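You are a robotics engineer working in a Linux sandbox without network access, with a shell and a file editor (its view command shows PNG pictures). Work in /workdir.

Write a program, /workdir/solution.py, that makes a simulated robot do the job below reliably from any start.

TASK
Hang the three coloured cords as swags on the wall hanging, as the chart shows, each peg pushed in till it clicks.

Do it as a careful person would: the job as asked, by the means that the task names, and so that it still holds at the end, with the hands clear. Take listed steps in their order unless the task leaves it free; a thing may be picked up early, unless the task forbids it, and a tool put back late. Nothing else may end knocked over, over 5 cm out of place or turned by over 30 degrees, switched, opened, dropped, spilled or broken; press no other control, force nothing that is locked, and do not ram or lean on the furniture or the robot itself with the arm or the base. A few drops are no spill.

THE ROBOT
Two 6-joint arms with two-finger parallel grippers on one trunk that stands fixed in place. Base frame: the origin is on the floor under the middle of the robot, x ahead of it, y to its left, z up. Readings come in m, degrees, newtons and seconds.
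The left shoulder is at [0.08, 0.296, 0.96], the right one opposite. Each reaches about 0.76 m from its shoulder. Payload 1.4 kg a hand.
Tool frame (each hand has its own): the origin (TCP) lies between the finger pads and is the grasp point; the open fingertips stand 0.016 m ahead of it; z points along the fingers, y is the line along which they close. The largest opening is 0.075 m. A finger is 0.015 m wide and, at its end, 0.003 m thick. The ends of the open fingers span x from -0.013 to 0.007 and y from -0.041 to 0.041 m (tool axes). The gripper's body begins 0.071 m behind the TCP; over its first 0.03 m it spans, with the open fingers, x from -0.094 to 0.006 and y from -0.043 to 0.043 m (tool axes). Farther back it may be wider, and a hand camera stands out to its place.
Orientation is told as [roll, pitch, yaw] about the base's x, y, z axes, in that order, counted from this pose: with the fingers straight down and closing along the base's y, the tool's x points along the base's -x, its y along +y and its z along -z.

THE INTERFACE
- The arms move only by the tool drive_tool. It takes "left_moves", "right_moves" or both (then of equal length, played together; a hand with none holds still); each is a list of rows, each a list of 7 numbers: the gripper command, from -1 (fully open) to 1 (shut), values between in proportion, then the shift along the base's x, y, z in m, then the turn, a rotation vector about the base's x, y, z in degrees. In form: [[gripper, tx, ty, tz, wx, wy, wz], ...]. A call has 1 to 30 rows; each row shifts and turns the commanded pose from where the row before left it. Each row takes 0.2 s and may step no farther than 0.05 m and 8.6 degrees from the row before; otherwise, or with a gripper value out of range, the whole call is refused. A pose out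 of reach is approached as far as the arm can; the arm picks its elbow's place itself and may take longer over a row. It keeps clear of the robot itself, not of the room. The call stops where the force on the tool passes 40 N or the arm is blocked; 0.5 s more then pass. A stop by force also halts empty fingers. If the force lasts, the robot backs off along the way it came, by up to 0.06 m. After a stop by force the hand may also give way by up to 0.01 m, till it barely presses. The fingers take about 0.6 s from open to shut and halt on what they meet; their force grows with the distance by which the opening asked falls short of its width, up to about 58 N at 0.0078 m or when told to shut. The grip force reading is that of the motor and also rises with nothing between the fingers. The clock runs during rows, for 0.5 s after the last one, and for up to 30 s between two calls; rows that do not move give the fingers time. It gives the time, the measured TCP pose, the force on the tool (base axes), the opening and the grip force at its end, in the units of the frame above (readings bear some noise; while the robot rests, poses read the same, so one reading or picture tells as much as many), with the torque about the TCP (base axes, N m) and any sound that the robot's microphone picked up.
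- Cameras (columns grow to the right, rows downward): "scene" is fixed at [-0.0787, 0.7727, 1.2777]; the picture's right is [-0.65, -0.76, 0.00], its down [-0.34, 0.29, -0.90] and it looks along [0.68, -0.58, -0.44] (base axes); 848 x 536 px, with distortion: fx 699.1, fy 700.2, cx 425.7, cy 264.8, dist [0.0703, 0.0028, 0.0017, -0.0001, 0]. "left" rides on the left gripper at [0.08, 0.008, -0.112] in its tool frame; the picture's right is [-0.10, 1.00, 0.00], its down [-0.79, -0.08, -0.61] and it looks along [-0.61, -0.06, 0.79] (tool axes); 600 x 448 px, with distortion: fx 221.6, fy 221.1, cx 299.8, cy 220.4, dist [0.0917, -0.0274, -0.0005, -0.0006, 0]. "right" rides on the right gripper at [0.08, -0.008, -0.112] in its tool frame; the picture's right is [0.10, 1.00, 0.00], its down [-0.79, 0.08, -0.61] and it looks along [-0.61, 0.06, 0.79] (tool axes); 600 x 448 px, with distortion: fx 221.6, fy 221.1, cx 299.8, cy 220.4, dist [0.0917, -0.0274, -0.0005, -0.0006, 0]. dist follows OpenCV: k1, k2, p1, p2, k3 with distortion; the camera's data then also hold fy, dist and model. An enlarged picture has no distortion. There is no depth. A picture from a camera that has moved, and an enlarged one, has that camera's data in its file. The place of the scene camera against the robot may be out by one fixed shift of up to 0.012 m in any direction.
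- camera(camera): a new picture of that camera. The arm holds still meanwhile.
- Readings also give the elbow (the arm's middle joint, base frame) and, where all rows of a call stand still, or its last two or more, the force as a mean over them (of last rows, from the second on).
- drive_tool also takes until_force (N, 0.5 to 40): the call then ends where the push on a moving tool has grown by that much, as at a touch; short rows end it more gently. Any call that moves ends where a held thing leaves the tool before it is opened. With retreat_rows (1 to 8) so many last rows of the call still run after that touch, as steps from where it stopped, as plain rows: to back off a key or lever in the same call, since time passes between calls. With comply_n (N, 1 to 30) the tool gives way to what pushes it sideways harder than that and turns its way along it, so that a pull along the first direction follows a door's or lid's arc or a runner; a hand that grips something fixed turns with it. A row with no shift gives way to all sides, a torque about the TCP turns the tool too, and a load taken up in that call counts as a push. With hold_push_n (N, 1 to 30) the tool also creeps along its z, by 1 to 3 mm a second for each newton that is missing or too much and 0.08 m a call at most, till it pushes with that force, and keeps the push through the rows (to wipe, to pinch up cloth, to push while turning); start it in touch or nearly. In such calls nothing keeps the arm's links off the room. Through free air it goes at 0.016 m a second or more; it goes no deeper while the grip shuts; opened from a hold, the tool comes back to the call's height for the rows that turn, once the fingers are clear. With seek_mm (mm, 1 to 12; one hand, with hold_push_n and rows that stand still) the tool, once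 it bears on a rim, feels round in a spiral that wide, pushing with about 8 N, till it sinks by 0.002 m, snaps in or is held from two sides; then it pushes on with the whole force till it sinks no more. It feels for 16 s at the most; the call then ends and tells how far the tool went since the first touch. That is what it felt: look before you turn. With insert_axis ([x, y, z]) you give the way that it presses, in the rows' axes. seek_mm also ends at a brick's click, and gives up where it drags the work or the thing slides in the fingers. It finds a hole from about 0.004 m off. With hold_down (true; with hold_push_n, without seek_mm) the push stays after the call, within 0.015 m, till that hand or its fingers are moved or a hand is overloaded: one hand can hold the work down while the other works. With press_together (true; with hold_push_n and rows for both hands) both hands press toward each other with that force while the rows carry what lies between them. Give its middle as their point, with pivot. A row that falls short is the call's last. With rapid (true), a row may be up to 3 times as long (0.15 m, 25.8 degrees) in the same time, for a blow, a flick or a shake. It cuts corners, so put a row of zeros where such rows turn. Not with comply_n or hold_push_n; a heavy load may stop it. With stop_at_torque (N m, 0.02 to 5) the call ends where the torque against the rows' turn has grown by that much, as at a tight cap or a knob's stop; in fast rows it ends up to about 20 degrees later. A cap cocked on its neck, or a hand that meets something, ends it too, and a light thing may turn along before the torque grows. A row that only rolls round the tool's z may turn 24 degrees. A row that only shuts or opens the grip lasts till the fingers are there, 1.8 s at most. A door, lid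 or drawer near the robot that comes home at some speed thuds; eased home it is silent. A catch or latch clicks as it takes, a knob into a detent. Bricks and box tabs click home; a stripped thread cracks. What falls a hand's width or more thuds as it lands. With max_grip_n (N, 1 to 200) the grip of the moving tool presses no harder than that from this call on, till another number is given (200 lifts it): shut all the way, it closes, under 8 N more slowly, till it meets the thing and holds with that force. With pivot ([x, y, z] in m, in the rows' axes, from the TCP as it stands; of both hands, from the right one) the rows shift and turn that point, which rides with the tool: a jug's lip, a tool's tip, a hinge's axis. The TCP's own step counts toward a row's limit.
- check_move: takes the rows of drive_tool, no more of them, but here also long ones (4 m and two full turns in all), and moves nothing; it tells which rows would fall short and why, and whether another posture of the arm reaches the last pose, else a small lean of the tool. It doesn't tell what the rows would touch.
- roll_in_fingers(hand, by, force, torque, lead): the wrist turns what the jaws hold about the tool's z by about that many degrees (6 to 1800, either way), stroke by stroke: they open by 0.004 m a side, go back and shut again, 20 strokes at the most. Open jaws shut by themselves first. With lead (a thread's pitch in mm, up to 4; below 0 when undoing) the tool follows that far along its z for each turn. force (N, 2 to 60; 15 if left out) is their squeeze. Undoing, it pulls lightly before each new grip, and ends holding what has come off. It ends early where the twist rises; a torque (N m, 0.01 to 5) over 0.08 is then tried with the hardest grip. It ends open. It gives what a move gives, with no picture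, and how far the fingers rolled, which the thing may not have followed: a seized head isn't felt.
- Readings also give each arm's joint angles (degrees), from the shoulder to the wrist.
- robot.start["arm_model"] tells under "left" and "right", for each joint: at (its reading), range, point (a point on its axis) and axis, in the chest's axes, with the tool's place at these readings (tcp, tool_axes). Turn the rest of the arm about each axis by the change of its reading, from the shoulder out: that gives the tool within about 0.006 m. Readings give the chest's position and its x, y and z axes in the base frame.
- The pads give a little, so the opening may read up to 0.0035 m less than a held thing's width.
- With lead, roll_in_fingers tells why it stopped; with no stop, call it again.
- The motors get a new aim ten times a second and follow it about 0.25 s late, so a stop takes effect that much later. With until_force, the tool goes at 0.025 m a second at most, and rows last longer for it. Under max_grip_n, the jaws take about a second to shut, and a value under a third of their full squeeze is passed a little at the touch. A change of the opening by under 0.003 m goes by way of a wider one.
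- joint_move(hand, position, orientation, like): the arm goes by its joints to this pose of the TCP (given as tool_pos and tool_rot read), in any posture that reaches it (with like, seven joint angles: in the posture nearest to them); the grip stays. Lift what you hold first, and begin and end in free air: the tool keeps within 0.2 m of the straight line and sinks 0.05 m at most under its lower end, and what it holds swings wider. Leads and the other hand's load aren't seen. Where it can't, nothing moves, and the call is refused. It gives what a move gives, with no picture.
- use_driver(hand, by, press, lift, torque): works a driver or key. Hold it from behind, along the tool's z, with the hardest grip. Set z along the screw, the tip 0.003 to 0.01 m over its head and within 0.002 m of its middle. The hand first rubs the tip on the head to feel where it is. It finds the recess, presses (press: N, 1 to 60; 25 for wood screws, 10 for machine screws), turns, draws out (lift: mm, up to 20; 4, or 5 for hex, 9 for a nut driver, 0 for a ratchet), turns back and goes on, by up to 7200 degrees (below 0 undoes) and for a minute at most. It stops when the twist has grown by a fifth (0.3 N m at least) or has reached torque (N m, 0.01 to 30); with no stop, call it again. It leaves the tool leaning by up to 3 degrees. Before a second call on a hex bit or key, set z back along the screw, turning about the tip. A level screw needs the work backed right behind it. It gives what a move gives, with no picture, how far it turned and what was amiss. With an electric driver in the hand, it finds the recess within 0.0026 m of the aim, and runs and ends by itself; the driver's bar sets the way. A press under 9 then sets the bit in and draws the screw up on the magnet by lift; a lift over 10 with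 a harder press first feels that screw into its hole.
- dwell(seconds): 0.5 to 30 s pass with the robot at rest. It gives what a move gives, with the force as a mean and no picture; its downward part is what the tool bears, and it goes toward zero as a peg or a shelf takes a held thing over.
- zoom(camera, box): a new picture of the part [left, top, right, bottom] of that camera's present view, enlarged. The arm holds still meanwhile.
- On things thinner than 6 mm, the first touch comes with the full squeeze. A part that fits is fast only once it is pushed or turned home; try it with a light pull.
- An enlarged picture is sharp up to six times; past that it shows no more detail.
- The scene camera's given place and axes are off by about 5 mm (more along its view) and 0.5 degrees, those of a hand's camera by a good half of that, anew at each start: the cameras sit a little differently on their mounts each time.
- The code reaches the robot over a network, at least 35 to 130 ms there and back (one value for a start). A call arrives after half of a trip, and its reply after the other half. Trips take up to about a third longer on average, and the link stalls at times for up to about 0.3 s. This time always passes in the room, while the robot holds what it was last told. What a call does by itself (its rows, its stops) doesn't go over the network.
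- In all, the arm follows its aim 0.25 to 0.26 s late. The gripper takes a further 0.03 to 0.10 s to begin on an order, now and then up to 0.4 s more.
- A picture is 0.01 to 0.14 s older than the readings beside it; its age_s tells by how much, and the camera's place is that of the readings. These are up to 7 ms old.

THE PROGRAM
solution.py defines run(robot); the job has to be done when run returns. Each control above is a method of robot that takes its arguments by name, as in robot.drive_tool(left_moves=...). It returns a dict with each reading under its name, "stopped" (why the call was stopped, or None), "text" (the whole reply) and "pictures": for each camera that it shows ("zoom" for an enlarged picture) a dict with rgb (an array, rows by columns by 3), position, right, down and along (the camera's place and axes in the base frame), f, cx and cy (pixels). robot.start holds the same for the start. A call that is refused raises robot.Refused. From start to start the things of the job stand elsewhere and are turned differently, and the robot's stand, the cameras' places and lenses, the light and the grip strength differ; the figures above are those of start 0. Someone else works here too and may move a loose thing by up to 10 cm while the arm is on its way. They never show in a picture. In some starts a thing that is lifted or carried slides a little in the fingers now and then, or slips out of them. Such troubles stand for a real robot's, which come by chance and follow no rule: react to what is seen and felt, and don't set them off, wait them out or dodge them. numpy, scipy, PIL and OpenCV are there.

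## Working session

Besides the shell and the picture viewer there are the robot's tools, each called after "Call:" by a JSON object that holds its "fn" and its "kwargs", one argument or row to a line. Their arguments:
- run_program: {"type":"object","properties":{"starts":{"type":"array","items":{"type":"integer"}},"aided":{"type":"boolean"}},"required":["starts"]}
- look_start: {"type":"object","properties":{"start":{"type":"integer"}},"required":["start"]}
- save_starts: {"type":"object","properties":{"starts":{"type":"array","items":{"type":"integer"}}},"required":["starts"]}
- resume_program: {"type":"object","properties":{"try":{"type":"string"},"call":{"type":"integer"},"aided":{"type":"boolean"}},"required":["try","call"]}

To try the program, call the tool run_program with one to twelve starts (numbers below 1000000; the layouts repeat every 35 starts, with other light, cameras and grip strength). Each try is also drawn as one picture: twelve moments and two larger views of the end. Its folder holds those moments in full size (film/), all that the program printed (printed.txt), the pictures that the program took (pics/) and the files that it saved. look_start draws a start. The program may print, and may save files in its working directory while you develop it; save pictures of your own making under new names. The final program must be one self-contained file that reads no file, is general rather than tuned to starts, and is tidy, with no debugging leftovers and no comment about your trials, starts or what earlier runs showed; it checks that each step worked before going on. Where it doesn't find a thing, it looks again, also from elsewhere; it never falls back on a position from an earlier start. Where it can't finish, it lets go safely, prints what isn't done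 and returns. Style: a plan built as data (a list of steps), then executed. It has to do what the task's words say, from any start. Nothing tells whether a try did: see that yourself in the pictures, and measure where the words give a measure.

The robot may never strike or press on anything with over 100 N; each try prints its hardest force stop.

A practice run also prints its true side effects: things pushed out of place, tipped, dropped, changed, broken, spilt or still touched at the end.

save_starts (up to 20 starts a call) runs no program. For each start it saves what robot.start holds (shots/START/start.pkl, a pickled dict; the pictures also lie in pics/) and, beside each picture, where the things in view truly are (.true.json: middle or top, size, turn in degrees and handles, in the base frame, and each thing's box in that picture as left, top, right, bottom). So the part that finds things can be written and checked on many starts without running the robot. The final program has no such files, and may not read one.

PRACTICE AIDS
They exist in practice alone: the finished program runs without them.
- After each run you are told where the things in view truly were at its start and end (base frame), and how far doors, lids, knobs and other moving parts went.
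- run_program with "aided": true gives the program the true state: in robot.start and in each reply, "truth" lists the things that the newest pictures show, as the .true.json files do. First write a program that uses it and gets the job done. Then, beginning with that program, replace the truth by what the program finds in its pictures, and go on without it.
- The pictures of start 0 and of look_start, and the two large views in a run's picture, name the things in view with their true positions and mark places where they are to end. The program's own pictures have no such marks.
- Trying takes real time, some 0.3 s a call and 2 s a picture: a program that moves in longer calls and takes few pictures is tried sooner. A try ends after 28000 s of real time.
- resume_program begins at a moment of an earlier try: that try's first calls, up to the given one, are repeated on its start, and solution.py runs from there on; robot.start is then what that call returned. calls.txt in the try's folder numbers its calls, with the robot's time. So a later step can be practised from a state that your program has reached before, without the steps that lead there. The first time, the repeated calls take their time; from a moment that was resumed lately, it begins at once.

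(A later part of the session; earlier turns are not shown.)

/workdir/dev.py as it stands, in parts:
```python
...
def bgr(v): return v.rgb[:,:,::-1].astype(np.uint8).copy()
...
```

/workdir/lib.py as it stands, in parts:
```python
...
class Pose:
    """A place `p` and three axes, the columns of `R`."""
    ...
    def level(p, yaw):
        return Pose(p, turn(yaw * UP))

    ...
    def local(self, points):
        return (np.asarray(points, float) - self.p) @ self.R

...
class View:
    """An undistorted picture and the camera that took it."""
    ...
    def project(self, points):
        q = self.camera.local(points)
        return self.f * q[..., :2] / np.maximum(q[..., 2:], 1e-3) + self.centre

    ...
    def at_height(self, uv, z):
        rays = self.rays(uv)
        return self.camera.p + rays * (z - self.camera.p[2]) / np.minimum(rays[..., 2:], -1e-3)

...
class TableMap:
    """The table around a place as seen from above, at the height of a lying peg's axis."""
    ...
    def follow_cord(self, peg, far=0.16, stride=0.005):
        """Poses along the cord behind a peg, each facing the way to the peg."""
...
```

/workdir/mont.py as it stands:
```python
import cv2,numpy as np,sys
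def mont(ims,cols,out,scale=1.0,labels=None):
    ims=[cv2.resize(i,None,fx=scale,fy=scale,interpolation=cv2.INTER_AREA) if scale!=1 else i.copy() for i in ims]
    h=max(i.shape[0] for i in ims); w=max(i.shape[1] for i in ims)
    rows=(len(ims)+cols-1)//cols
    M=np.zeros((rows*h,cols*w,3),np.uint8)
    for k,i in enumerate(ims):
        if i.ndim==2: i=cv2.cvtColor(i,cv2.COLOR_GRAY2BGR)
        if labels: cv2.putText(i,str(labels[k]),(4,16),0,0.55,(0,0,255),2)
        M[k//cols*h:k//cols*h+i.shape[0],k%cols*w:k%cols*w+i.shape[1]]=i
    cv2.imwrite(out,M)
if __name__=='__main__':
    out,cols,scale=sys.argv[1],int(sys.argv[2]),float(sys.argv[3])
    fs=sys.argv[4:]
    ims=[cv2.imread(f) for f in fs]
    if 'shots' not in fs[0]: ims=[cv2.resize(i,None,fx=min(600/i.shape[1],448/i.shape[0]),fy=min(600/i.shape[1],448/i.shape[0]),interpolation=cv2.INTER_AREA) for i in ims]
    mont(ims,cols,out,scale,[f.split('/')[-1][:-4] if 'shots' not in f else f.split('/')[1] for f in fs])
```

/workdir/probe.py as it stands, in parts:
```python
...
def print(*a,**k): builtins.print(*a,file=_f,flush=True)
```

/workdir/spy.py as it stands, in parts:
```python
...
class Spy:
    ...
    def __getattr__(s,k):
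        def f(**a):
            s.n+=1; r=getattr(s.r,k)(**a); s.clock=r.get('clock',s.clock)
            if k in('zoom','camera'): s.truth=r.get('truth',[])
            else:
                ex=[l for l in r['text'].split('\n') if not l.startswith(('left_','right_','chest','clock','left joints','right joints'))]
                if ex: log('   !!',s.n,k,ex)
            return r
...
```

```bash
cd /workdir && sed -n '/calibrated right/,$p' runs/011_start9/log.txt | cut -c1-210; tail -22 runs/011_start20/log.txt | cut -c1-200
```

```text
calibrated right True [0.1, -0.1, 0.3, -0.8, -1.9, -1.1] ([463.7, -33.1, 821.3], [1.0, 0.0]) t 31.6 43
===== orange
   20 32s efforts [('left', 1, np.float64(0.01)), ('left', 4, np.float64(0.02)), ('right', 1, np.float64(0.04)), ('right', 4, np.float64(0.01))]
23 likely [('o', 608, 254), ('o', 579, 174), ('o', 462, 183), ('o', 462, 103), ('o', 638, 74), ('o', 518, 132), ('o', 552, 272), ('o', 496, 255)]
24 peg ([620.3, 250.6, 721.8], [-19.8, 0.1]) moved [13.1, 0.2, -5.0] [1.5, -0.1, -3.8] q 0.73 orange truth o [-6.7, 12.6, -8.2] -20.0 90
25 peg ([591.3, 171.0, 721.8], [-19.6, 0.2]) moved [13.1, 2.1, -5.0] [0.1, -0.2, 4.4] q 0.82 orange truth o [-5.7, 12.0, -8.2] -20.0 90
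   25 39s way 2.1020809097154527 left 1 [620.3, 250.6, 721.8] -19.772541602443727 40.0
27 peg ([617.8, 256.5, 724.0], [-19.2, 0.1]) moved [-4.3, 4.7, 2.2] [1.0, -0.1, 0.5] q 0.76 orange truth o [-9.2, 18.5, -6.0] -20.0 90
30 peg ([616.6, 256.2, 723.9], [-19.2, 0.0]) moved [-1.1, -0.6, -0.1] [-0.1, 0.1, 0.0] q 0.8 orange truth o [-10.4, 18.2, -6.1] -20.0 90
   30 46s grip miss [-0.0, 0.5, -0.3] [-1.2, -0.7, -0.4] [0.4, -0.7, 0.9]
   31 48s width 0.0202
33 held ([614.1, 257.4, 758.3], [-18.7, -0.4]) moved [-0.8, -0.1, 0.4] [-1.0, -0.4, 0.5] q 0.83 orange truth o [-9.9, 17.4, -5.7] -20.0 90
   33 49s hold [-3.9, 0.2, 14.4] [-769.3, 10.3, 638.8] 0.0202
39 held ([424.9, 120.3, 810.3], [0.6, 0.1]) moved [-0.8, 0.3, 0.6] [-0.1, -0.0, -0.5] q 0.7 orange truth o [-6.1, 9.3, -3.7] -1.0 90
   39 67s hold [-3.8, 0.1, 14.2] [-769.4, 1.2, 638.8] 0.02
   40 67s hole [-0.0, 2.8, -0.9]
42 held ([424.6, 122.4, 809.3], [0.9, -0.0]) moved [-0.6, 0.3, 0.7] [0.1, 0.1, 0.1] q 0.69 orange truth o [-5.4, 9.4, -3.7] 0.0 90
   42 69s hold [-3.8, 0.1, 14.2] [-769.2, 0.8, 639.0] 0.02
   43 69s hole [0.0, 0.5, 0.2]
   48 76s before [-4.0, 1.6, -0.8] [0.7, -0.5, -0.8]
   49 77s feed [0.8, 0.8, -0.9] [-1.8, 0.5, 0.8]
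   50 78s feed [1.2, 0.9, -1.2] [-3.4, 0.6, 0.9]
   51 80s push 2 [3.0, 0.5, 0.2] [-1.4, 0.2, -0.5]
   52 81s push 4 [5.6, 1.4, 0.5] [-4.7, 1.5, 0.0]
   53 82s push 6 [10.5, 2.1, 1.1] [-5.2, 0.0, -2.7]
   54 84s push 8 [12.7, 2.7, 1.3] [-8.1, 0.3, 0.3]
   !! 55 drive_tool ['heard: snap']
   55 85s push 10 [17.5, 3.0, 1.7] [-9.0, 0.2, -1.5]
   56 87s relaxed [14.7, 0.5, -0.4] [-2.1, 1.2, 0.8]
===== orange
   58 90s efforts [('left', 4, np.float64(0.02)), ('right', 4, np.float64(0.01))]
60 likely [('o', 383, 22), ('o', 457, 104), ('o', 467, 55), ('o', 534, 90), ('o', 463, 167), ('o', 472, -21), ('o', 473, -61), ('o', 409, 120), ('o', 477, -83), ('o', 481, -119), ('o', 344, 77)]
61 peg ([380.4, 23.4, 729.4], [-49.3, 0.2]) moved [-3.2, -1.2, 2.6] [-0.3, -0.2, -1.3] q 0.82 orange truth o [-4.6, 3.4, -0.6] -50.0 90
   61 92s way 2.1148460206064175 left 4 [380.4, 23.4, 729.4] -49.32780381777058 40.0
63 peg ([382.7, 25.6, 727.5], [-48.9, 0.3]) moved [-0.1, 3.1, -1.9] [0.3, -0.3, 0.4] q 0.8 orange truth o [-2.3, 5.6, -2.5] -50.0 90
66 peg ([381.4, 25.2, 726.8], [-49.1, 0.2]) moved [-0.6, -1.3, -0.8] [-0.3, 0.1, -0.2] q 0.83 orange truth o [-3.6, 5.2, -3.2] -50.0 90
   66 99s grip miss [-0.3, -0.7, -0.2] [-0.8, 0.2, -1.1] [-0.2, 0.3, 0.4]
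   67 100s width 0.02
69 held ([379.5, 27.6, 762.6], [-49.0, -0.6]) moved [-0.2, -0.9, 0.1] [-0.2, 0.1, 0.1] q 0.81 orange truth o [-3.5, 4.6, -2.4] -51.0 89
   69 102s hold [-4.0, 0.1, 14.7] [-764.2, -0.9, 645.0] 0.02
73 held ([427.3, -11.0, 807.5], [0.4, 5.0]) moved [0.3, 0.0, -0.2] [-0.0, -5.1, -0.5] q 0.71 orange truth o [-1.7, 8.0, -3.5] 4.0 95
   73 109s hold [-3.5, 0.1, 15.9] [-817.6, -10.0, 575.7] 0.02
   74 109s hole [-0.5, 1.7, 0.1]
   79 116s before [-4.3, -0.7, -0.6] [-0.3, -0.6, -0.5]
   80 117s feed [-0.2, 1.4, -1.9] [-1.0, 1.2, -0.4]
   81 118s feed [4.0, 0.5, -1.1] [-0.9, 0.2, -0.3]
   82 120s push 2 [6.1, 1.3, -0.7] [-2.6, -0.3, 1.3]
   83 121s push 4 [8.6, 2.1, -0.1] [-3.1, 0.3, -2.0]
   84 123s push 6 [13.0, 2.7, 0.1] [-4.3, 0.4, -1.6]
   85 124s push 8 [15.5, 3.5, 0.3] [-7.6, 1.4, -1.2]
   !! 86 drive_tool ['heard: snap']
   86 126s push 10 [20.2, 4.1, 0.7] [-10.1, 1.3, -0.1]
   87 127s relaxed [16.3, -0.3, -0.9] [0.7, 0.1, -0.1]
===== green
   89 130s efforts [('left', 5, np.float64(1.15)), ('left', 8, inf), ('right', 5, np.float64(1.13)), ('right', 8, np.float64(0.01))]
91 likely [('o', 463, 184), ('o', 465, 104), ('o', 481, 18), ('o', 446, 49), ('o', 524, 51), ('o', 519, 133), ('o', 643, 74)]
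94 likely [('y', 449, -425), ('g', 619, -238), ('g', 611, -318), ('o', 473, -233), ('o', 487, -125), ('o', 467, -166), ('o', 656, -632)]
95 peg ([626.1, -235.1, 721.1], [-5.7, -0.1]) moved [7.1, 4.0, -5.6] [0.8, 0.2, 2.3] q 0.72 green truth g [1.1, 10.9, -8.9] -6.0 90
96 peg ([618.1, -319.2, 721.0], [-5.6, -0.2]) moved [7.0, -0.8, -5.8] [0.6, 0.2, -5.6] q 0.76 green truth g [2.1, 9.8, -9.0] -6.0 90
   96 138s way 2.1055683555747726 right 8 [618.1, -319.2, 721.0] -5.602266472379939 40.0
98 peg ([619.9, -319.7, 726.1], [-5.6, -0.1]) moved [1.8, -0.3, 5.1] [0.2, 0.1, 0.0] q 0.74 green truth g [3.9, 9.3, -3.9] -6.0 90
101 peg ([619.8, -319.8, 726.7], [-5.5, -0.2]) moved [-0.1, -0.0, 0.6] [-0.0, 0.0, 0.0] q 0.77 green truth g [3.8, 9.2, -3.3] -6.0 90
   101 145s grip miss [-0.9, -0.1, 0.0] [-0.8, 0.1, 0.0] [-1.6, -0.6, 1.2]
   102 146s width 0.02
104 held ([617.4, -320.3, 761.4], [-6.7, 0.4]) moved [-0.1, -0.2, 1.0] [-0.1, -1.2, -1.1] q 0.79 green truth g [3.4, 8.7, -2.6] -7.0 90
   104 148s hold [-4.2, -0.3, 13.7] [-773.8, -17.7, 633.1] 0.02
110 held ([432.2, -186.6, 810.0], [1.5, -0.6]) moved [0.8, 0.0, -0.4] [0.3, 0.8, 0.6] q 0.66 green truth g [1.2, 4.4, -5.0] 1.0 90
   110 165s hold [-4.1, -0.1, 14.1] [-766.0, -8.0, 642.8] 0.02
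   111 165s hole [-0.0, -2.3, -1.6]
114 held ([431.2, -189.1, 807.9], [0.8, 0.1]) moved [0.7, 0.1, 0.3] [-0.0, 0.1, 0.0] q 0.68 green truth g [1.2, 3.9, -4.1] 0.0 90
   114 168s hold [-4.1, -0.1, 14.0] [-765.8, -8.5, 643.1] 0.02
   115 168s hole [-0.0, -0.0, 0.3]
   120 175s before [-4.5, -0.9, -0.2] [-0.5, -0.2, -1.1]
   121 176s feed [0.4, 0.7, -0.9] [-1.3, 0.2, -0.5]
   122 178s feed [1.2, 0.1, -1.9] [-2.2, -0.7, 1.5]
   123 179s push 2 [1.9, 0.0, -1.3] [-1.5, -0.1, 1.8]
   124 181s push 4 [4.7, -0.5, -0.6] [-2.2, 0.8, -0.5]
   125 182s push 6 [8.7, -0.4, -0.0] [-3.7, -0.5, -2.3]
   126 184s push 8 [10.8, -0.5, 0.2] [-7.3, -0.9, -0.6]
   127 185s push 10 [12.1, -0.7, 0.3] [-9.7, -0.8, 1.7]
   128 187s push 12 [13.4, -1.0, 1.0] [-10.8, -1.0, -0.6]
   !! 129 drive_tool ['stops so far: 1', 'stopped in row 4 (right hand): the arm was blocked; the commanded pose is now the measured one']
   129 188s push 15 [11.2, -0.1, -1.0] [0.5, 0.5, -0.1]
   !! 130 drive_tool ['stops so far: 1']
   130 190s relaxed [11.6, -0.3, -0.5] [-0.1, 0.8, 0.0]
   !! 131 drive_tool ['stops so far: 1']
   !! 132 drive_tool ['stops so far: 1']
   !! 133 drive_tool ['stops so far: 1']
134 held ([432.2, -187.3, 809.5], [1.1, 3.4]) moved [0.4, 0.2, 0.0] [0.5, -2.9, 0.3] q 0.68 green truth g [0.2, 6.7, -4.5] 0.0 94
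   134 194s hold [-4.0, -0.1, 14.2] [-797.3, -4.2, 603.5] 0.02
   135 194s hole [-0.0, -0.4, -1.6]
   !! 136 drive_tool ['stops so far: 1']
   !! 137 drive_tool ['stops so far: 1']
   !! 138 drive_tool ['stops so far: 1']
   !! 139 drive_tool ['stops so far: 1']
   !! 140 drive_tool ['stops so far: 1']
   140 201s before [-2.6, -0.9, 0.6] [0.8, 1.1, -0.8]
   !! 141 drive_tool ['stops so far: 1']
   141 203s feed [0.7, -2.5, 0.2] [-1.4, -1.6, -0.7]
   !! 142 drive_tool ['stops so far: 1']
   142 204s feed [1.3, -0.9, 0.1] [-2.7, 0.0, 2.4]
   !! 143 drive_tool ['stops so far: 1']
   143 205s push 2 [3.9, -1.8, 1.2] [-1.2, -0.4, -0.1]
   !! 144 drive_tool ['stops so far: 1']
   144 207s push 4 [6.3, -2.3, 1.3] [-3.8, -0.8, -0.8]
   !! 145 drive_tool ['stops so far: 1']
   145 208s push 6 [10.8, -2.3, 1.9] [-4.8, -0.5, -1.6]
   !! 146 drive_tool ['heard: snap', 'stops so far: 1']
   146 210s push 8 [15.7, -2.5, 2.1] [-6.1, 0.6, -1.3]
   !! 147 drive_tool ['stops so far: 1']
   147 211s relaxed [14.1, -2.0, 0.7] [-3.3, -0.1, 1.0]
   !! 148 drive_tool ['stops so far: 1']
   !! 149 drive_tool ['stops so far: 1']
===== green
   149 214s efforts [('left', 5, np.float64(0.03)), ('right', 5, np.float64(0.01))]
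   !! 150 drive_tool ['stops so far: 1']
151 likely [('g', 385, -97), ('o', 462, -89), ('o', 462, -49), ('o', 272, 122), ('g', 472, -214), ('g', 460, -156), ('o', 423, 101), ('o', 464, 45), ('o', 460, -143), ('g', 505, -209), ('o', 534, 73), ('o', 457
152 peg ([383.4, -97.6, 726.0], [45.9, 0.3]) moved [-1.4, 0.6, -0.8] [0.3, -0.3, -2.1] q 0.77 green truth g [-3.6, 5.4, -4.0] 45.0 90
   152 216s way 2.1026790787556604 right 5 [383.4, -97.6, 726.0] 45.89995514137628 40.0
   !! 153 drive_tool ['stops so far: 1']
154 peg ([385.4, -98.2, 726.7], [45.5, 0.1]) moved [1.0, -1.8, 0.8] [0.6, -0.1, -0.4] q 0.84 green truth g [-1.6, 4.8, -3.3] 45.0 90
   !! 155 drive_tool ['stops so far: 1']
   !! 156 drive_tool ['stops so far: 1']
   !! 157 drive_tool ['stops so far: 1']
158 peg ([385.5, -96.5, 727.2], [45.8, 0.1]) moved [1.2, 1.0, 0.4] [-0.0, 0.1, 0.3] q 0.77 green truth g [-1.5, 6.5, -2.8] 45.0 90
   158 224s grip miss [-0.6, 0.2, 0.3] [-0.2, 1.0, 0.3] [-2.2, -2.2, 5.3]
   !! 159 drive_tool ['stops so far: 1']
   159 226s width 0.02
   !! 160 drive_tool ['stops so far: 1']
161 held ([387.4, -97.8, 766.5], [45.3, 0.3]) moved [0.0, 0.1, -0.1] [-0.2, 0.2, -0.2] q 0.62 green truth g [-0.6, 5.2, -3.5] 44.0 90
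   161 227s hold [-5.3, -0.1, 14.9] [-763.1, 0.8, 646.2] 0.02
   !! 162 drive_tool ['stops so far: 1']
   !! 163 drive_tool ['stops so far: 1']
   !! 164 drive_tool ['stops so far: 1']
165 held ([429.2, -56.1, 809.9], [1.1, 0.4]) moved [0.4, -0.0, 0.0] [0.3, -0.1, 0.3] q 0.73 green truth g [0.2, 3.9, -3.1] 0.0 91
   165 234s hold [-5.3, -0.0, 14.8] [-764.4, 6.7, 644.7] 0.02
   166 234s hole [1.1, -2.4, 0.6]
   !! 167 drive_tool ['stops so far: 1']
   !! 168 drive_tool ['stops so far: 1']
169 held ([431.7, -57.8, 811.3], [0.7, 0.5]) moved [0.6, 0.1, 0.2] [-0.0, -0.0, -0.0] q 0.7 green truth g [0.7, 4.2, -2.7] -1.0 91
   169 237s hold [-5.2, -0.0, 14.8] [-764.0, 5.8, 645.1] 0.02
   170 237s hole [-0.1, -0.0, 0.3]
   !! 171 drive_tool ['stops so far: 1']
   !! 172 drive_tool ['stops so far: 1']
   !! 173 drive_tool ['stops so far: 1']
   !! 174 drive_tool ['stops so far: 1']
   !! 175 drive_tool ['stops so far: 1']
   175 244s before [-4.5, -1.2, 0.5] [0.3, -0.8, -0.8]
   !! 176 drive_tool ['stops so far: 1']
   176 245s feed [1.2, -0.7, 0.2] [-0.6, -0.1, 0.1]
   !! 177 drive_tool ['stops so far: 1']
   177 246s feed [3.5, -0.1, -0.5] [-2.0, -2.4, 0.6]
   !! 178 drive_tool ['stops so far: 1']
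   178 248s push 2 [5.1, -0.4, 0.2] [-2.4, -0.1, 0.0]
   !! 179 drive_tool ['stops so far: 1']
   179 249s push 4 [6.9, -0.4, 0.5] [-4.2, -1.0, -0.8]
   !! 180 drive_tool ['stops so far: 1']
   180 251s push 6 [11.5, -0.6, 0.6] [-4.8, 0.5, -2.4]
   !! 181 drive_tool ['stops so far: 1']
   181 252s push 8 [14.2, -0.7, 0.8] [-8.7, -0.7, -0.1]
   !! 182 drive_tool ['heard: snap', 'stops so far: 1']
   182 253s push 10 [18.4, -0.9, 1.1] [-9.3, -0.3, 0.1]
   !! 183 drive_tool ['stops so far: 1']
   183 255s relaxed [16.1, 0.0, 0.1] [-0.3, -0.9, -0.1]
   !! 184 drive_tool ['stops so far: 1']
   !! 185 drive_tool ['stops so far: 1']
===== yellow
   185 258s efforts [('left', 2, np.float64(1.1)), ('left', 7, np.float64(1.14)), ('right', 2, np.float64(1.12)), ('right', 7, np.float64(1.1))]
   !! 186 drive_tool ['stops so far: 1']
187 likely [('y', 447, -426), ('o', 655, -639)]
188 peg ([447.8, -425.8, 725.1], [35.5, 0.1]) moved [0.6, -0.2, -1.7] [0.3, -0.1, 3.5] q 0.81 yellow truth y [-0.2, 6.2, -4.9] 35.0 90
   188 261s way 3.249573637497753 right 7 [447.8, -425.8, 725.1] 35.50047220156872 40.0
   !! 189 drive_tool ['stops so far: 1']
190 peg ([451.0, -425.6, 725.9], [35.3, 0.0]) moved [2.7, -1.7, 0.9] [0.8, -0.0, -0.2] q 0.71 yellow truth y [3.0, 6.4, -4.1] 35.0 90
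   !! 191 drive_tool ['stops so far: 1']
   !! 192 drive_tool ['stops so far: 1']
193 peg ([451.2, -424.8, 726.7], [35.4, -0.3]) moved [0.7, 0.5, 0.8] [-0.3, 0.3, 0.2] q 0.76 yellow truth y [3.2, 7.2, -3.3] 35.0 90
   193 268s grip miss [-1.1, -0.3, 0.1] [-0.7, 0.5, 0.2] [-0.3, 0.1, 1.9]
   !! 194 drive_tool ['stops so far: 1']
   194 269s width 0.02
   !! 195 drive_tool ['stops so far: 1']
196 held ([452.2, -425.0, 764.7], [35.1, 2.0]) moved [-0.4, 0.1, 0.5] [0.0, -1.7, 0.0] q 0.82 yellow truth y [4.2, 7.0, -3.3] 34.0 92
   196 271s hold [-4.5, -0.1, 13.9] [-776.6, 1.5, 630.0] 0.02
   !! 197 drive_tool ['stops so far: 1']
   !! 198 drive_tool ['stops so far: 1']
   !! 199 drive_tool ['stops so far: 1']
Traceback (most recent call last):
  File "solution.py", line 11, in run
    log('=====',c.colour); j.hang_end(c)
                           ~~~~~~~~~~^^^
  File "/workdir/lib.py", line 1238, in hang_end
    self.carry_cord(arm, cord, number)
    ~~~~~~~~~~~~~~~^^^^^^^^^^^^^^^^^^^
  File "/workdir/lib.py", line 1165, in carry_cord
    arm.glide(*(bringing(arm.held, stand @ one) for one in way), presenting(arm.held, hole, -0.016, 0.012),
    ~~~~~~~~~^^^^^^^^^^^^^^^^^^^^^^^^^^^^^^^^^^^^^^^^^^^^^^^^^^^^^^^^^^^^^^^^^^^^^^^^^^^^^^^^^^^^^^^^^^^^^^
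  File "/workdir/lib.py", line 755, in glide
    aims = self.plan_glide(poses, speed)
  File "/workdir/lib.py", line 748, in plan_glide
    aims.append(self.joints_for(way[leg].nudged(steps[leg] * (1 - (ends[leg] - at) / rows[leg])), aims[-1]))
                ~~~~~~~~~~~~~~~^^^^^^^^^^^^^^^^^^^^^^^^^^^^^^^^^^^^^^^^^^^^^^^^^^^^^^^^^^^^^^^^^^^^^^^^^^^^
  File "/workdir/lib.py", line 680, in joints_for
    raise Setback(f"the {self.side} arm cannot reach {np.round(pose.p, 2)}")
lib.Setback: the right arm cannot reach [0.4  0.06 1.07]

   !! 200 drive_tool ['stops so far: 1']
   !! 201 drive_tool ['stops so far: 1']
   160 209s hold [-4.6, -0.1, 14.5] [-766.7, -1.6, 642.0] 0.0199
Traceback (most recent call last):
  File "solution.py", line 11, in run
    log('=====',c.colour); j.hang_end(c)
                           ~~~~~~~~~~^^^
  File "/workdir/lib.py", line 1238, in hang_end
    self.carry_cord(arm, cord, number)
    ~~~~~~~~~~~~~~~^^^^^^^^^^^^^^^^^^^
  File "/workdir/lib.py", line 1165, in carry_cord
    arm.glide(*(bringing(arm.held, stand @ one) for one in way), presenting(arm.held, hole, -0.016, 0.012),
    ~~~~~~~~~^^^^^^^^^^^^^^^^^^^^^^^^^^^^^^^^^^^^^^^^^^^^^^^^^^^^^^^^^^^^^^^^^^^^^^^^^^^^^^^^^^^^^^^^^^^^^^
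  File "/workdir/lib.py", line 755, in glide
    aims = self.plan_glide(poses, speed)
  File "/workdir/lib.py", line 748, in plan_glide
    aims.append(self.joints_for(way[leg].nudged(steps[leg] * (1 - (ends[leg] - at) / rows[leg])), aims[-1]))
                ~~~~~~~~~~~~~~~^^^^^^^^^^^^^^^^^^^^^^^^^^^^^^^^^^^^^^^^^^^^^^^^^^^^^^^^^^^^^^^^^^^^^^^^^^^^
  File "/workdir/lib.py", line 680, in joints_for
    raise Setback(f"the {self.side} arm cannot reach {np.round(pose.p, 2)}")
lib.Setback: the right arm cannot reach [0.48 0.08 0.98]
```

View /workdir/runs/011_start9/film.png

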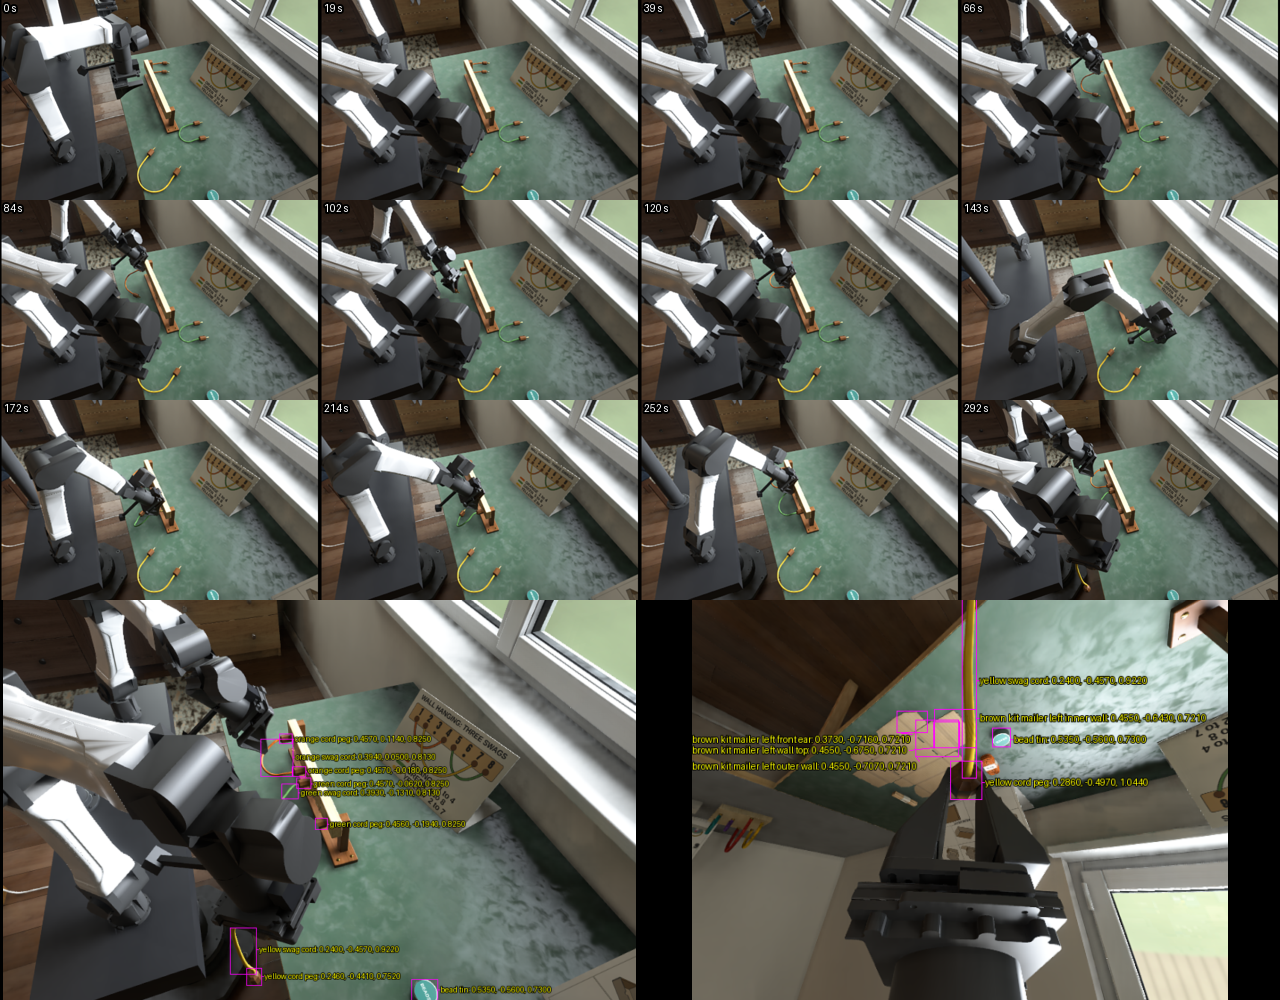

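```bash
cd /workdir && sed -i "s/'left joints','right joints'))/'left joints','right joints','stops so far'))/" spy.py && ls runs/011_start20/views/*.png | tail -22 | xargs -n1 basename | tr '\n' ' '; grep -n "likely\|way" runs/011_start20/log.txt | cut -c1-120; python3 mont.py v/a.png 3 0.75 runs/011_start9/views/{060,151,202}.png $(ls runs/011_start20/views/*.png | tail -1) runs/011_start9/views/{074,073}.png
```

```text
056.png 071.png 072.png 086.png 087.png 089.png 092.png 095.png 099.png 100.png 115.png 116.png 131.png 132.png 147.png 150.png 151.png 152.png 154.png 157.png 160.png 165.png 21:23 likely [('o', 602, 500), ('o', 606, 415), ('o', 530, 245), ('o', 536, 321), ('o', 536, 350), ('o', 563, 407)]
24:   25 36s way 2.15352259177415 left 1 [613.5, 415.2, 727.5] 7.205012474056612 40.0
66:86 likely [('o', 435, 220), ('o', 515, 79), ('o', 534, 301), ('o', 515, 28), ('o', 517, 117), ('o', 520, 200), ('o', 
68:   87 118s way 2.787720187104578 left 4 [433.5, 218.6, 728.9] -84.06461770233425 40.0
110:147 likely [('o', 577, 259), ('o', 533, 250), ('o', 535, 324), ('o', 607, 217), ('o', 537, 351)]
111:150 likely [('y', 508, -165), ('g', 609, -151), ('g', 638, -224)]
114:   152 200s way 3.2374317996477773 right 8 [610.8, -150.3, 721.7] 26.08399312036716 40.0
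129:    arm.glide(*(bringing(arm.held, stand @ one) for one in way), presenting(arm.held, hole, -0.016, 0.012),
136:    aims.append(self.joints_for(way[leg].nudged(steps[leg] * (1 - (ends[leg] - at) / rows[leg])), aims[-1]))
```

View /workdir/v/a.png

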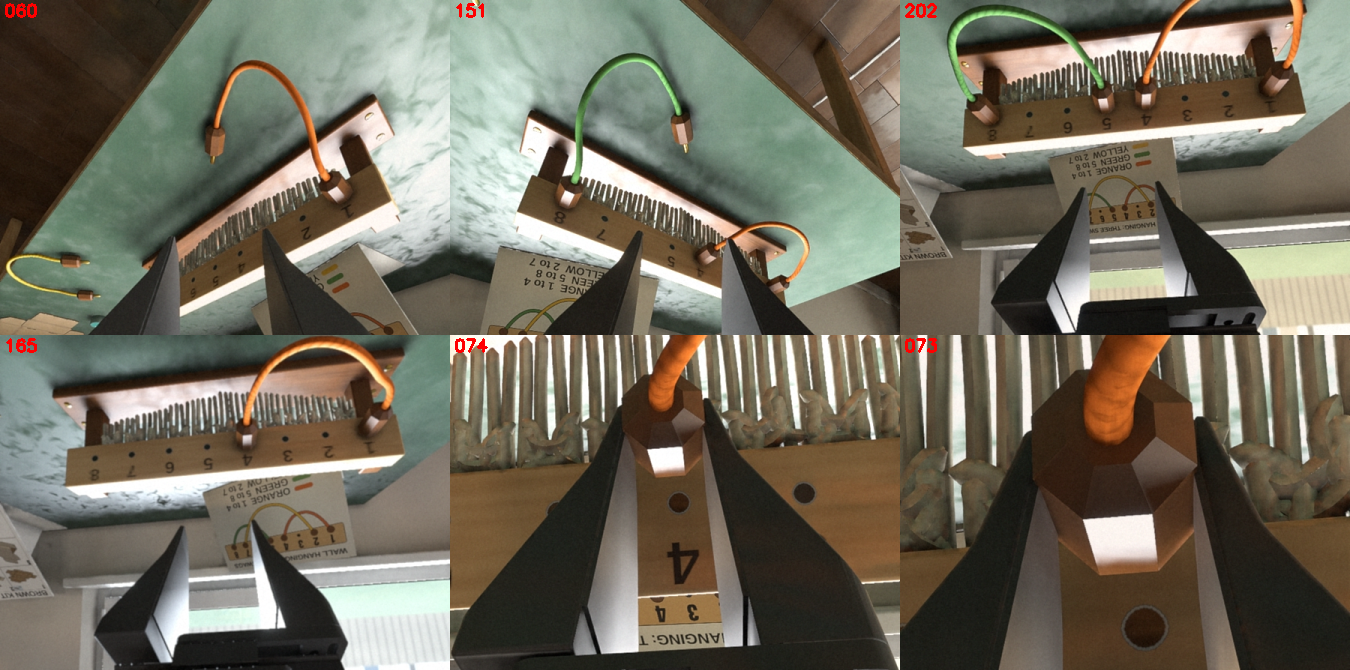

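```bash
cd /workdir && python3 - <<'E'
import pickle
for r,ns in (('011_start9',(60,74,91,151,202)),('011_start20',(86,99,131,147,165))):
  for n in ns:
    T=pickle.load(open(f'runs/{r}/views/{n:03d}.pkl','rb'))['truth']
    for t in T:
        if 'swag' in t['name'] and t['top_z']>0.75: print(r,n,{k:v for k,v in t.items() if k not in('box','size')})
        elif 'peg' in t['name'] and t['centre'][2]>0.8: print('     ',t['name'][0],t['centre'],t['yaw'],t['tilt'],{k:v for k,v in t.items() if k not in('box','size','name','centre','yaw','tilt')})
E
sed -n '30,109p' runs/011_start20/log.txt | grep -v "held\|hold" | cut -c1-120 | awk '{printf "%s |", $0; if (NR%2==0) print ""}'
```

```text
011_start9 60 {'name': 'orange swag cord', 'centre': [0.371, 0.101, 0.77], 'corners': [[0.369, 0.127, 0.787], [0.343, 0.092, 0.736], [0.371, 0.038, 0.73], [0.434, 0.114, 0.825]], 'top_z': 0.825}
      o [0.457, 0.114, 0.825] -90.0 90 {'foot_top_z': [0.814, 0.836]}
011_start9 74 {'name': 'orange swag cord', 'centre': [0.382, 0.054, 0.804], 'corners': [[0.384, 0.101, 0.808], [0.365, 0.01, 0.794], [0.407, -0.018, 0.809], [0.434, 0.114, 0.825]], 'top_z': 0.825}
      o [0.457, 0.114, 0.825] -90.0 90 {'foot_top_z': [0.814, 0.836]}
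      o [0.429, -0.019, 0.811] -86.0 95 {'foot_top_z': [0.794, 0.828]}
   40 62s hole [-0.0, 2.1, 0.5] |   45 68s before [-4.7, -0.2, -0.5] [0.7, -0.8, -0.2] |
   46 70s feed [-0.9, 0.7, -1.1] [-0.5, -0.4, 0.9] |   47 71s feed [0.1, -0.2, -3.5] [-2.5, -0.2, -0.2] |
   48 72s push 2 [0.6, -0.2, -3.3] [-1.1, -0.2, -0.7] |   49 74s push 4 [1.1, -0.2, -2.8] [-2.9, -0.7, -0.9] |
   50 75s push 6 [1.6, -0.2, -2.4] [-6.4, -0.3, -0.7] |   51 76s relaxed [0.1, 0.4, -2.4] [0.6, -0.2, -0.4] |
   56 80s hole [0.0, 0.2, 0.5] |   61 87s before [-3.6, -0.2, -0.3] [1.2, -0.6, -0.9] |
   62 88s feed [-2.2, 0.6, -3.1] [-2.6, 0.6, 0.1] |   63 90s feed [-0.4, -0.2, -3.9] [-2.1, 1.3, -0.3] |
   64 91s push 2 [0.2, 0.0, -3.5] [-0.9, -0.1, -0.4] |   65 92s push 4 [0.7, -0.4, -3.4] [-6.3, -0.8, -0.6] |
   66 94s push 6 [1.4, 0.2, -3.1] [-6.5, 0.8, -1.0] |   67 95s relaxed [-0.4, 0.7, -4.2] [0.2, 0.0, 0.3] |
   72 99s hole [-0.0, 1.7, 0.8] |   74 102s before [-4.4, -0.1, -0.2] [-1.0, -1.5, 0.3] |
   75 103s feed [0.1, -0.3, -1.7] [-0.3, -0.4, 0.1] |   76 105s feed [2.6, -0.5, -2.0] [-2.3, -1.0, 0.8] |
   77 106s push 2 [4.3, 0.5, -1.4] [-2.3, 0.9, -0.7] |   78 107s push 4 [6.1, 1.2, -1.2] [-3.5, 0.0, -0.3] |
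   79 109s push 6 [9.8, 0.7, -0.7] [-4.1, -0.4, -1.5] |   80 110s push 8 [12.9, 0.1, -0.5] [-6.8, 0.3, -2.8] |
   !! 81 drive_tool ['heard: snap'] |   81 112s push 10 [17.3, -0.5, -0.0] [-7.1, -0.3, -3.2] |
   82 113s relaxed [15.2, 0.7, -1.6] [0.0, -1.0, -0.8] |===== orange |
   84 116s efforts [('left', 4, np.float64(0.0)), ('right', 4, inf)] |86 likely [('o', 435, 220), ('o', 515, 79), ('o', 534, 301), ('o', 515, 28), ('o', 517, 117), ('o', 520, 200), ('o', 517 |
87 peg ([433.5, 218.6, 728.9], [-84.1, -0.2]) moved [0.7, -1.8, 2.5] [0.1, 0.2, -4.1] q 0.79 orange truth o [6.5, -15.4, |   87 118s way 2.787720187104578 left 4 [433.5, 218.6, 728.9] -84.06461770233425 40.0 |
89 peg ([438.8, 220.0, 728.9], [-84.0, 0.1]) moved [-0.8, 5.5, -0.0] [0.4, -0.1, 0.1] q 0.76 orange truth o [11.8, -14.0 |92 peg ([439.1, 219.5, 728.3], [-84.0, 0.5]) moved [0.5, 0.2, -0.6] [-0.5, -0.4, -0.1] q 0.84 orange truth o [12.1, -14. |
   92 126s grip miss [0.3, 0.7, 0.6] [-0.4, -0.4, 0.1] [-0.4, -0.4, 0.4] |   93 127s width 0.0199 |
   100 137s hole [1.8, 0.6, 0.7] |   105 143s before [-4.9, 0.7, -0.8] [0.3, 0.4, 0.7] |
   106 144s feed [-0.8, 2.2, -1.5] [-0.8, 0.9, -1.4] |   107 146s feed [-0.1, 0.5, -4.6] [-2.1, 1.0, 0.1] |
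   108 147s push 2 [0.6, 1.8, -4.2] [-1.3, 0.4, -0.2] |   109 148s push 4 [1.1, 2.0, -4.0] [-3.7, -0.5, -1.5] |
   110 150s push 6 [1.6, 2.4, -3.3] [-4.7, 0.1, -2.0] |   111 151s relaxed [0.0, 1.7, -4.5] [0.9, -0.4, 0.7] |
   116 155s hole [1.7, -0.4, 0.6] |   121 162s before [-3.8, 0.4, -0.3] [1.5, 0.6, -0.6] |
   122 163s feed [-1.8, 2.4, -2.6] [-0.9, 1.0, -0.6] |   123 164s feed [0.9, 1.9, -4.3] [-1.9, 0.3, 0.1] |
   124 166s push 2 [1.2, 1.9, -4.1] [-1.5, -0.1, 0.0] |   125 167s push 4 [1.8, 1.9, -3.6] [-2.7, -0.5, 0.4] |
   126 169s push 6 [2.3, 2.0, -3.4] [-5.3, -0.5, -0.4] |   127 170s relaxed [0.1, 0.8, -3.9] [0.9, -0.4, -1.4] |
   132 174s hole [1.4, -0.2, 0.8] |   135 178s before [-4.3, 0.1, -0.1] [2.6, -0.3, -0.8] |
   136 180s feed [-1.4, 2.6, -3.5] [-2.0, 0.0, 0.5] |   137 181s feed [3.1, 1.8, -1.9] [-2.3, 1.0, 0.4] |
   138 182s push 2 [4.7, 2.5, -1.5] [-1.0, 0.2, -1.4] |   139 184s push 4 [6.7, 2.8, -1.1] [-2.5, 0.4, -0.7] |
   140 185s push 6 [11.1, 3.1, -0.6] [-2.6, 0.1, -2.8] |   141 186s push 8 [13.9, 3.1, -0.4] [-6.6, 0.9, -0.9] |
   !! 142 drive_tool ['heard: snap'] |   142 188s push 10 [19.2, 2.9, -0.0] [-7.7, 0.0, -1.2] |
   143 189s relaxed [16.3, 1.6, -1.4] [3.0, -0.6, -1.3] |===== green |
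   145 192s efforts [('left', 5, np.float64(0.01)), ('left', 8, np.float64(1.14)), ('right', 5, inf), ('right', 8, np.fl |Traceback (most recent call last):
  File "<stdin>", line 6, in <module>
KeyError: 'top_z'
```

```bash
cd /workdir && ls runs/011_start20/film/; python3 - <<'E'
import cv2
im=cv2.imread('/workdir/runs/011_start20/film.png'); cv2.imwrite('/workdir/v/b.png',im[600:,:640])
E
python3 mont.py v/a.png 3 0.75 runs/011_start20/views/{086,147}.png v/b.png
```

```text
00_0s.png
01_18s.png
02_39s.png
03_55s.png
04_72s.png
05_89s.png
06_107s.png
07_129s.png
08_151s.png
09_169s.png
10_200s.png
11_226s.png
```

View /workdir/v/a.png

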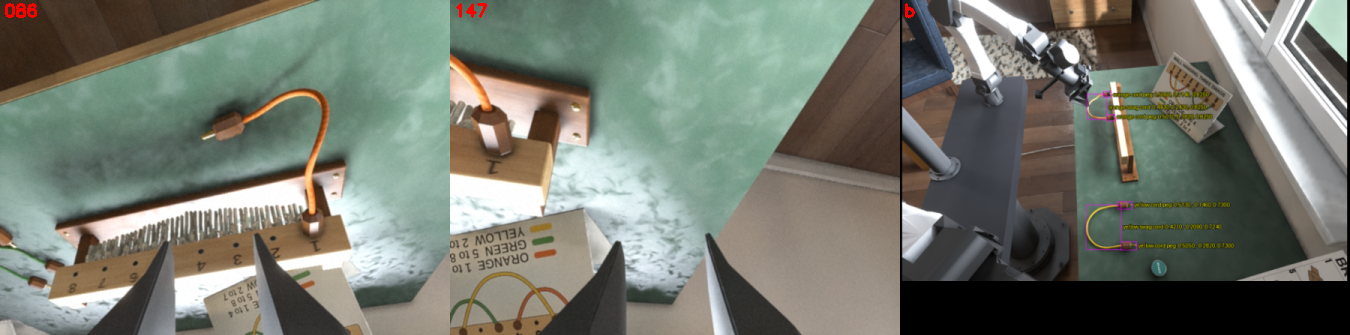

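```bash
cd /workdir && cat > cords.py <<'E'
import pickle,sys,glob,numpy as np
r=sys.argv[1]
for n in sys.argv[2:]:
    f=sorted(glob.glob(f'runs/{r}/views/[0-9]*.pkl'))[-1] if n=='last' else f'runs/{r}/views/{int(n):03d}.pkl'
    for t in pickle.load(open(f,'rb'))['truth']:
        if 'swag cord' in t['name'] and t['top_z']>0.75: print(n,t['name'][0],t['centre'],t['corners'],t['top_z'])
        elif 'peg' in t['name'] and t['centre'][2]>0.8: print('     ',t['name'][0],t['centre'],t['yaw'],t['tilt'])
        elif 'swag' in t['name'] and 'cord' not in t['name'] and n=='last': print(t)
E
python3 cords.py 011_start9 202 last | tail -8; python3 cords.py 011_start20 86 99 131 165
```

```text
last o [0.394, 0.05, 0.813] [[0.434, 0.114, 0.825], [0.386, 0.097, 0.81], [0.387, 0.004, 0.809], [0.434, -0.018, 0.825]] 0.825
      o [0.457, 0.114, 0.825] -90.0 90
      o [0.457, -0.018, 0.825] -90.0 90
last g [0.393, -0.131, 0.813] [[0.434, -0.062, 0.825], [0.388, -0.085, 0.81], [0.383, -0.178, 0.809], [0.433, -0.194, 0.824]] 0.825
      g [0.457, -0.062, 0.825] -90.0 90
      g [0.456, -0.194, 0.825] -90.0 91
last y [0.239, -0.457, 0.922] [[0.241, -0.443, 0.775], [0.233, -0.455, 0.886], [0.269, -0.482, 1.051], [0.269, -0.482, 1.051]] 1.053
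      y [0.286, -0.497, 1.044] -131.0 72
86 o [0.423, 0.31, 0.777] [[0.4, 0.332, 0.775], [0.424, 0.257, 0.731], [0.424, 0.257, 0.731], [0.483, 0.314, 0.825]] 0.825
      o [0.506, 0.314, 0.825] -90.0 90
99 o [0.429, 0.247, 0.821] [[0.461, 0.307, 0.823], [0.406, 0.203, 0.815], [0.454, 0.181, 0.811], [0.483, 0.314, 0.825]] 0.83
      o [0.477, 0.181, 0.811] 89.0 90
      o [0.506, 0.314, 0.825] -90.0 90
131 o [0.429, 0.247, 0.821] [[0.461, 0.307, 0.823], [0.406, 0.203, 0.815], [0.455, 0.183, 0.812], [0.483, 0.314, 0.825]] 0.831
      o [0.478, 0.183, 0.812] 90.0 90
      o [0.506, 0.314, 0.825] -90.0 90
165 o [0.443, 0.243, 0.825] [[0.483, 0.314, 0.825], [0.461, 0.307, 0.823], [0.432, 0.196, 0.822], [0.484, 0.182, 0.825]] 0.831
      o [0.507, 0.182, 0.825] 90.0 90
      o [0.506, 0.314, 0.825] -90.0 90
165 g [0.261, -0.439, 0.964] [[0.256, -0.43, 0.962], [0.253, -0.445, 0.869], [0.289, -0.462, 1.049], [0.289, -0.462, 1.049]] 1.051
      g [0.306, -0.475, 1.041] -127.0 70
      g [0.255, -0.449, 0.839] 86.0 9
```

```bash
cd /workdir && cat >> dev.py <<'E'
def loadview(run,n):
    import lib
    d=pickle.load(open(f'/workdir/runs/{run}/views/{n:03d}.pkl','rb')); rgb=cv2.imread(f'/workdir/runs/{run}/views/{n:03d}.png')[:,:,::-1]
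    v=lib.View(dict(rgb=rgb,position=d['p'],right=d['R'][:,0],down=d['R'][:,1],along=d['R'][:,2],f=d['f'],cx=d['c'][0],cy=d['c'][1])); v.d=d; return v
def calls(run): return pickle.load(open(f'/workdir/runs/{run}/views/calls.pkl','rb'))
E
cat > t6.py <<'E'
from dev import *; from lib import *; import sys,os,time
ims=[]
for run in sys.argv[1:]:
    run=os.path.basename(run); tm=None
    for kind,n,a in calls(run):
        if kind=='likely':
            v=loadview(run,n); tm=TableMap(v,v.d['at'],0.3); im=bgr(v); n0=n; added=False
        elif kind=='peg' and tm and not a[3] and a[0][1]>.4 and loadview(run,n).d['zoom']==6:
            peg=a[0][0]; peg=Pose.level(v.at_height(v.project(peg.p),tm.corner[2]),peg.yaw)
            t=time.time(); tr=tm.follow_cord(peg); y=[peg.local(o.p)[1] for o in tr]
            for o in tr: cv2.circle(im,tuple(np.rint(v.project(o.p)).astype(int).tolist()),2,(255,0,255) if np.mean(y)>0 else (255,0,0),-1)
            print(run,n,len(tr),round(np.mean(y)*1000),round(time.time()-t,2),end=' | ')
            if not added: ims.append(im); added=True
for i,im in enumerate(ims): cv2.imwrite(f'v/t{i:02d}.png',im)
os.system('python3 mont.py v/a.png 5 0.45 '+' '.join(f'v/t{i:02d}.png' for i in range(len(ims))))
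E
python3 t6.py runs/010_start{9,20,28} runs/011_start{9,20}
```

```text
010_start9 26 30 -32 0.19 | 010_start9 27 30 30 0.2 | 010_start9 31 30 -36 0.19 | 010_start9 32 30 26 0.19 | 010_start9 35 4 2 0.19 | 010_start20 24 30 -31 0.19 | 010_start20 25 30 29 0.19 | 010_start20 29 30 -29 0.19 | 010_start20 30 30 33 0.18 | 010_start20 33 9 -1 0.18 | 010_start28 24 30 30 0.19 | 010_start28 25 30 -31 0.18 | 010_start28 29 30 -32 0.18 | 010_start28 30 30 28 0.19 | 010_start28 37 20 -11 0.19 | 010_start28 38 11 0 0.18 | 011_start9 24 30 -32 0.2 | 011_start9 25 30 29 0.18 | 011_start9 61 30 44 0.19 | 011_start9 95 30 -36 0.19 | 011_start9 96 30 26 0.18 | 011_start9 152 30 -49 0.19 | 011_start9 188 19 10 0.19 | 011_start20 24 30 -31 0.19 | 011_start20 25 30 29 0.18 | 011_start20 87 30 22 0.18 | 011_start20 151 30 -30 0.19 | 011_start20 152 30 33 0.18 | 
```

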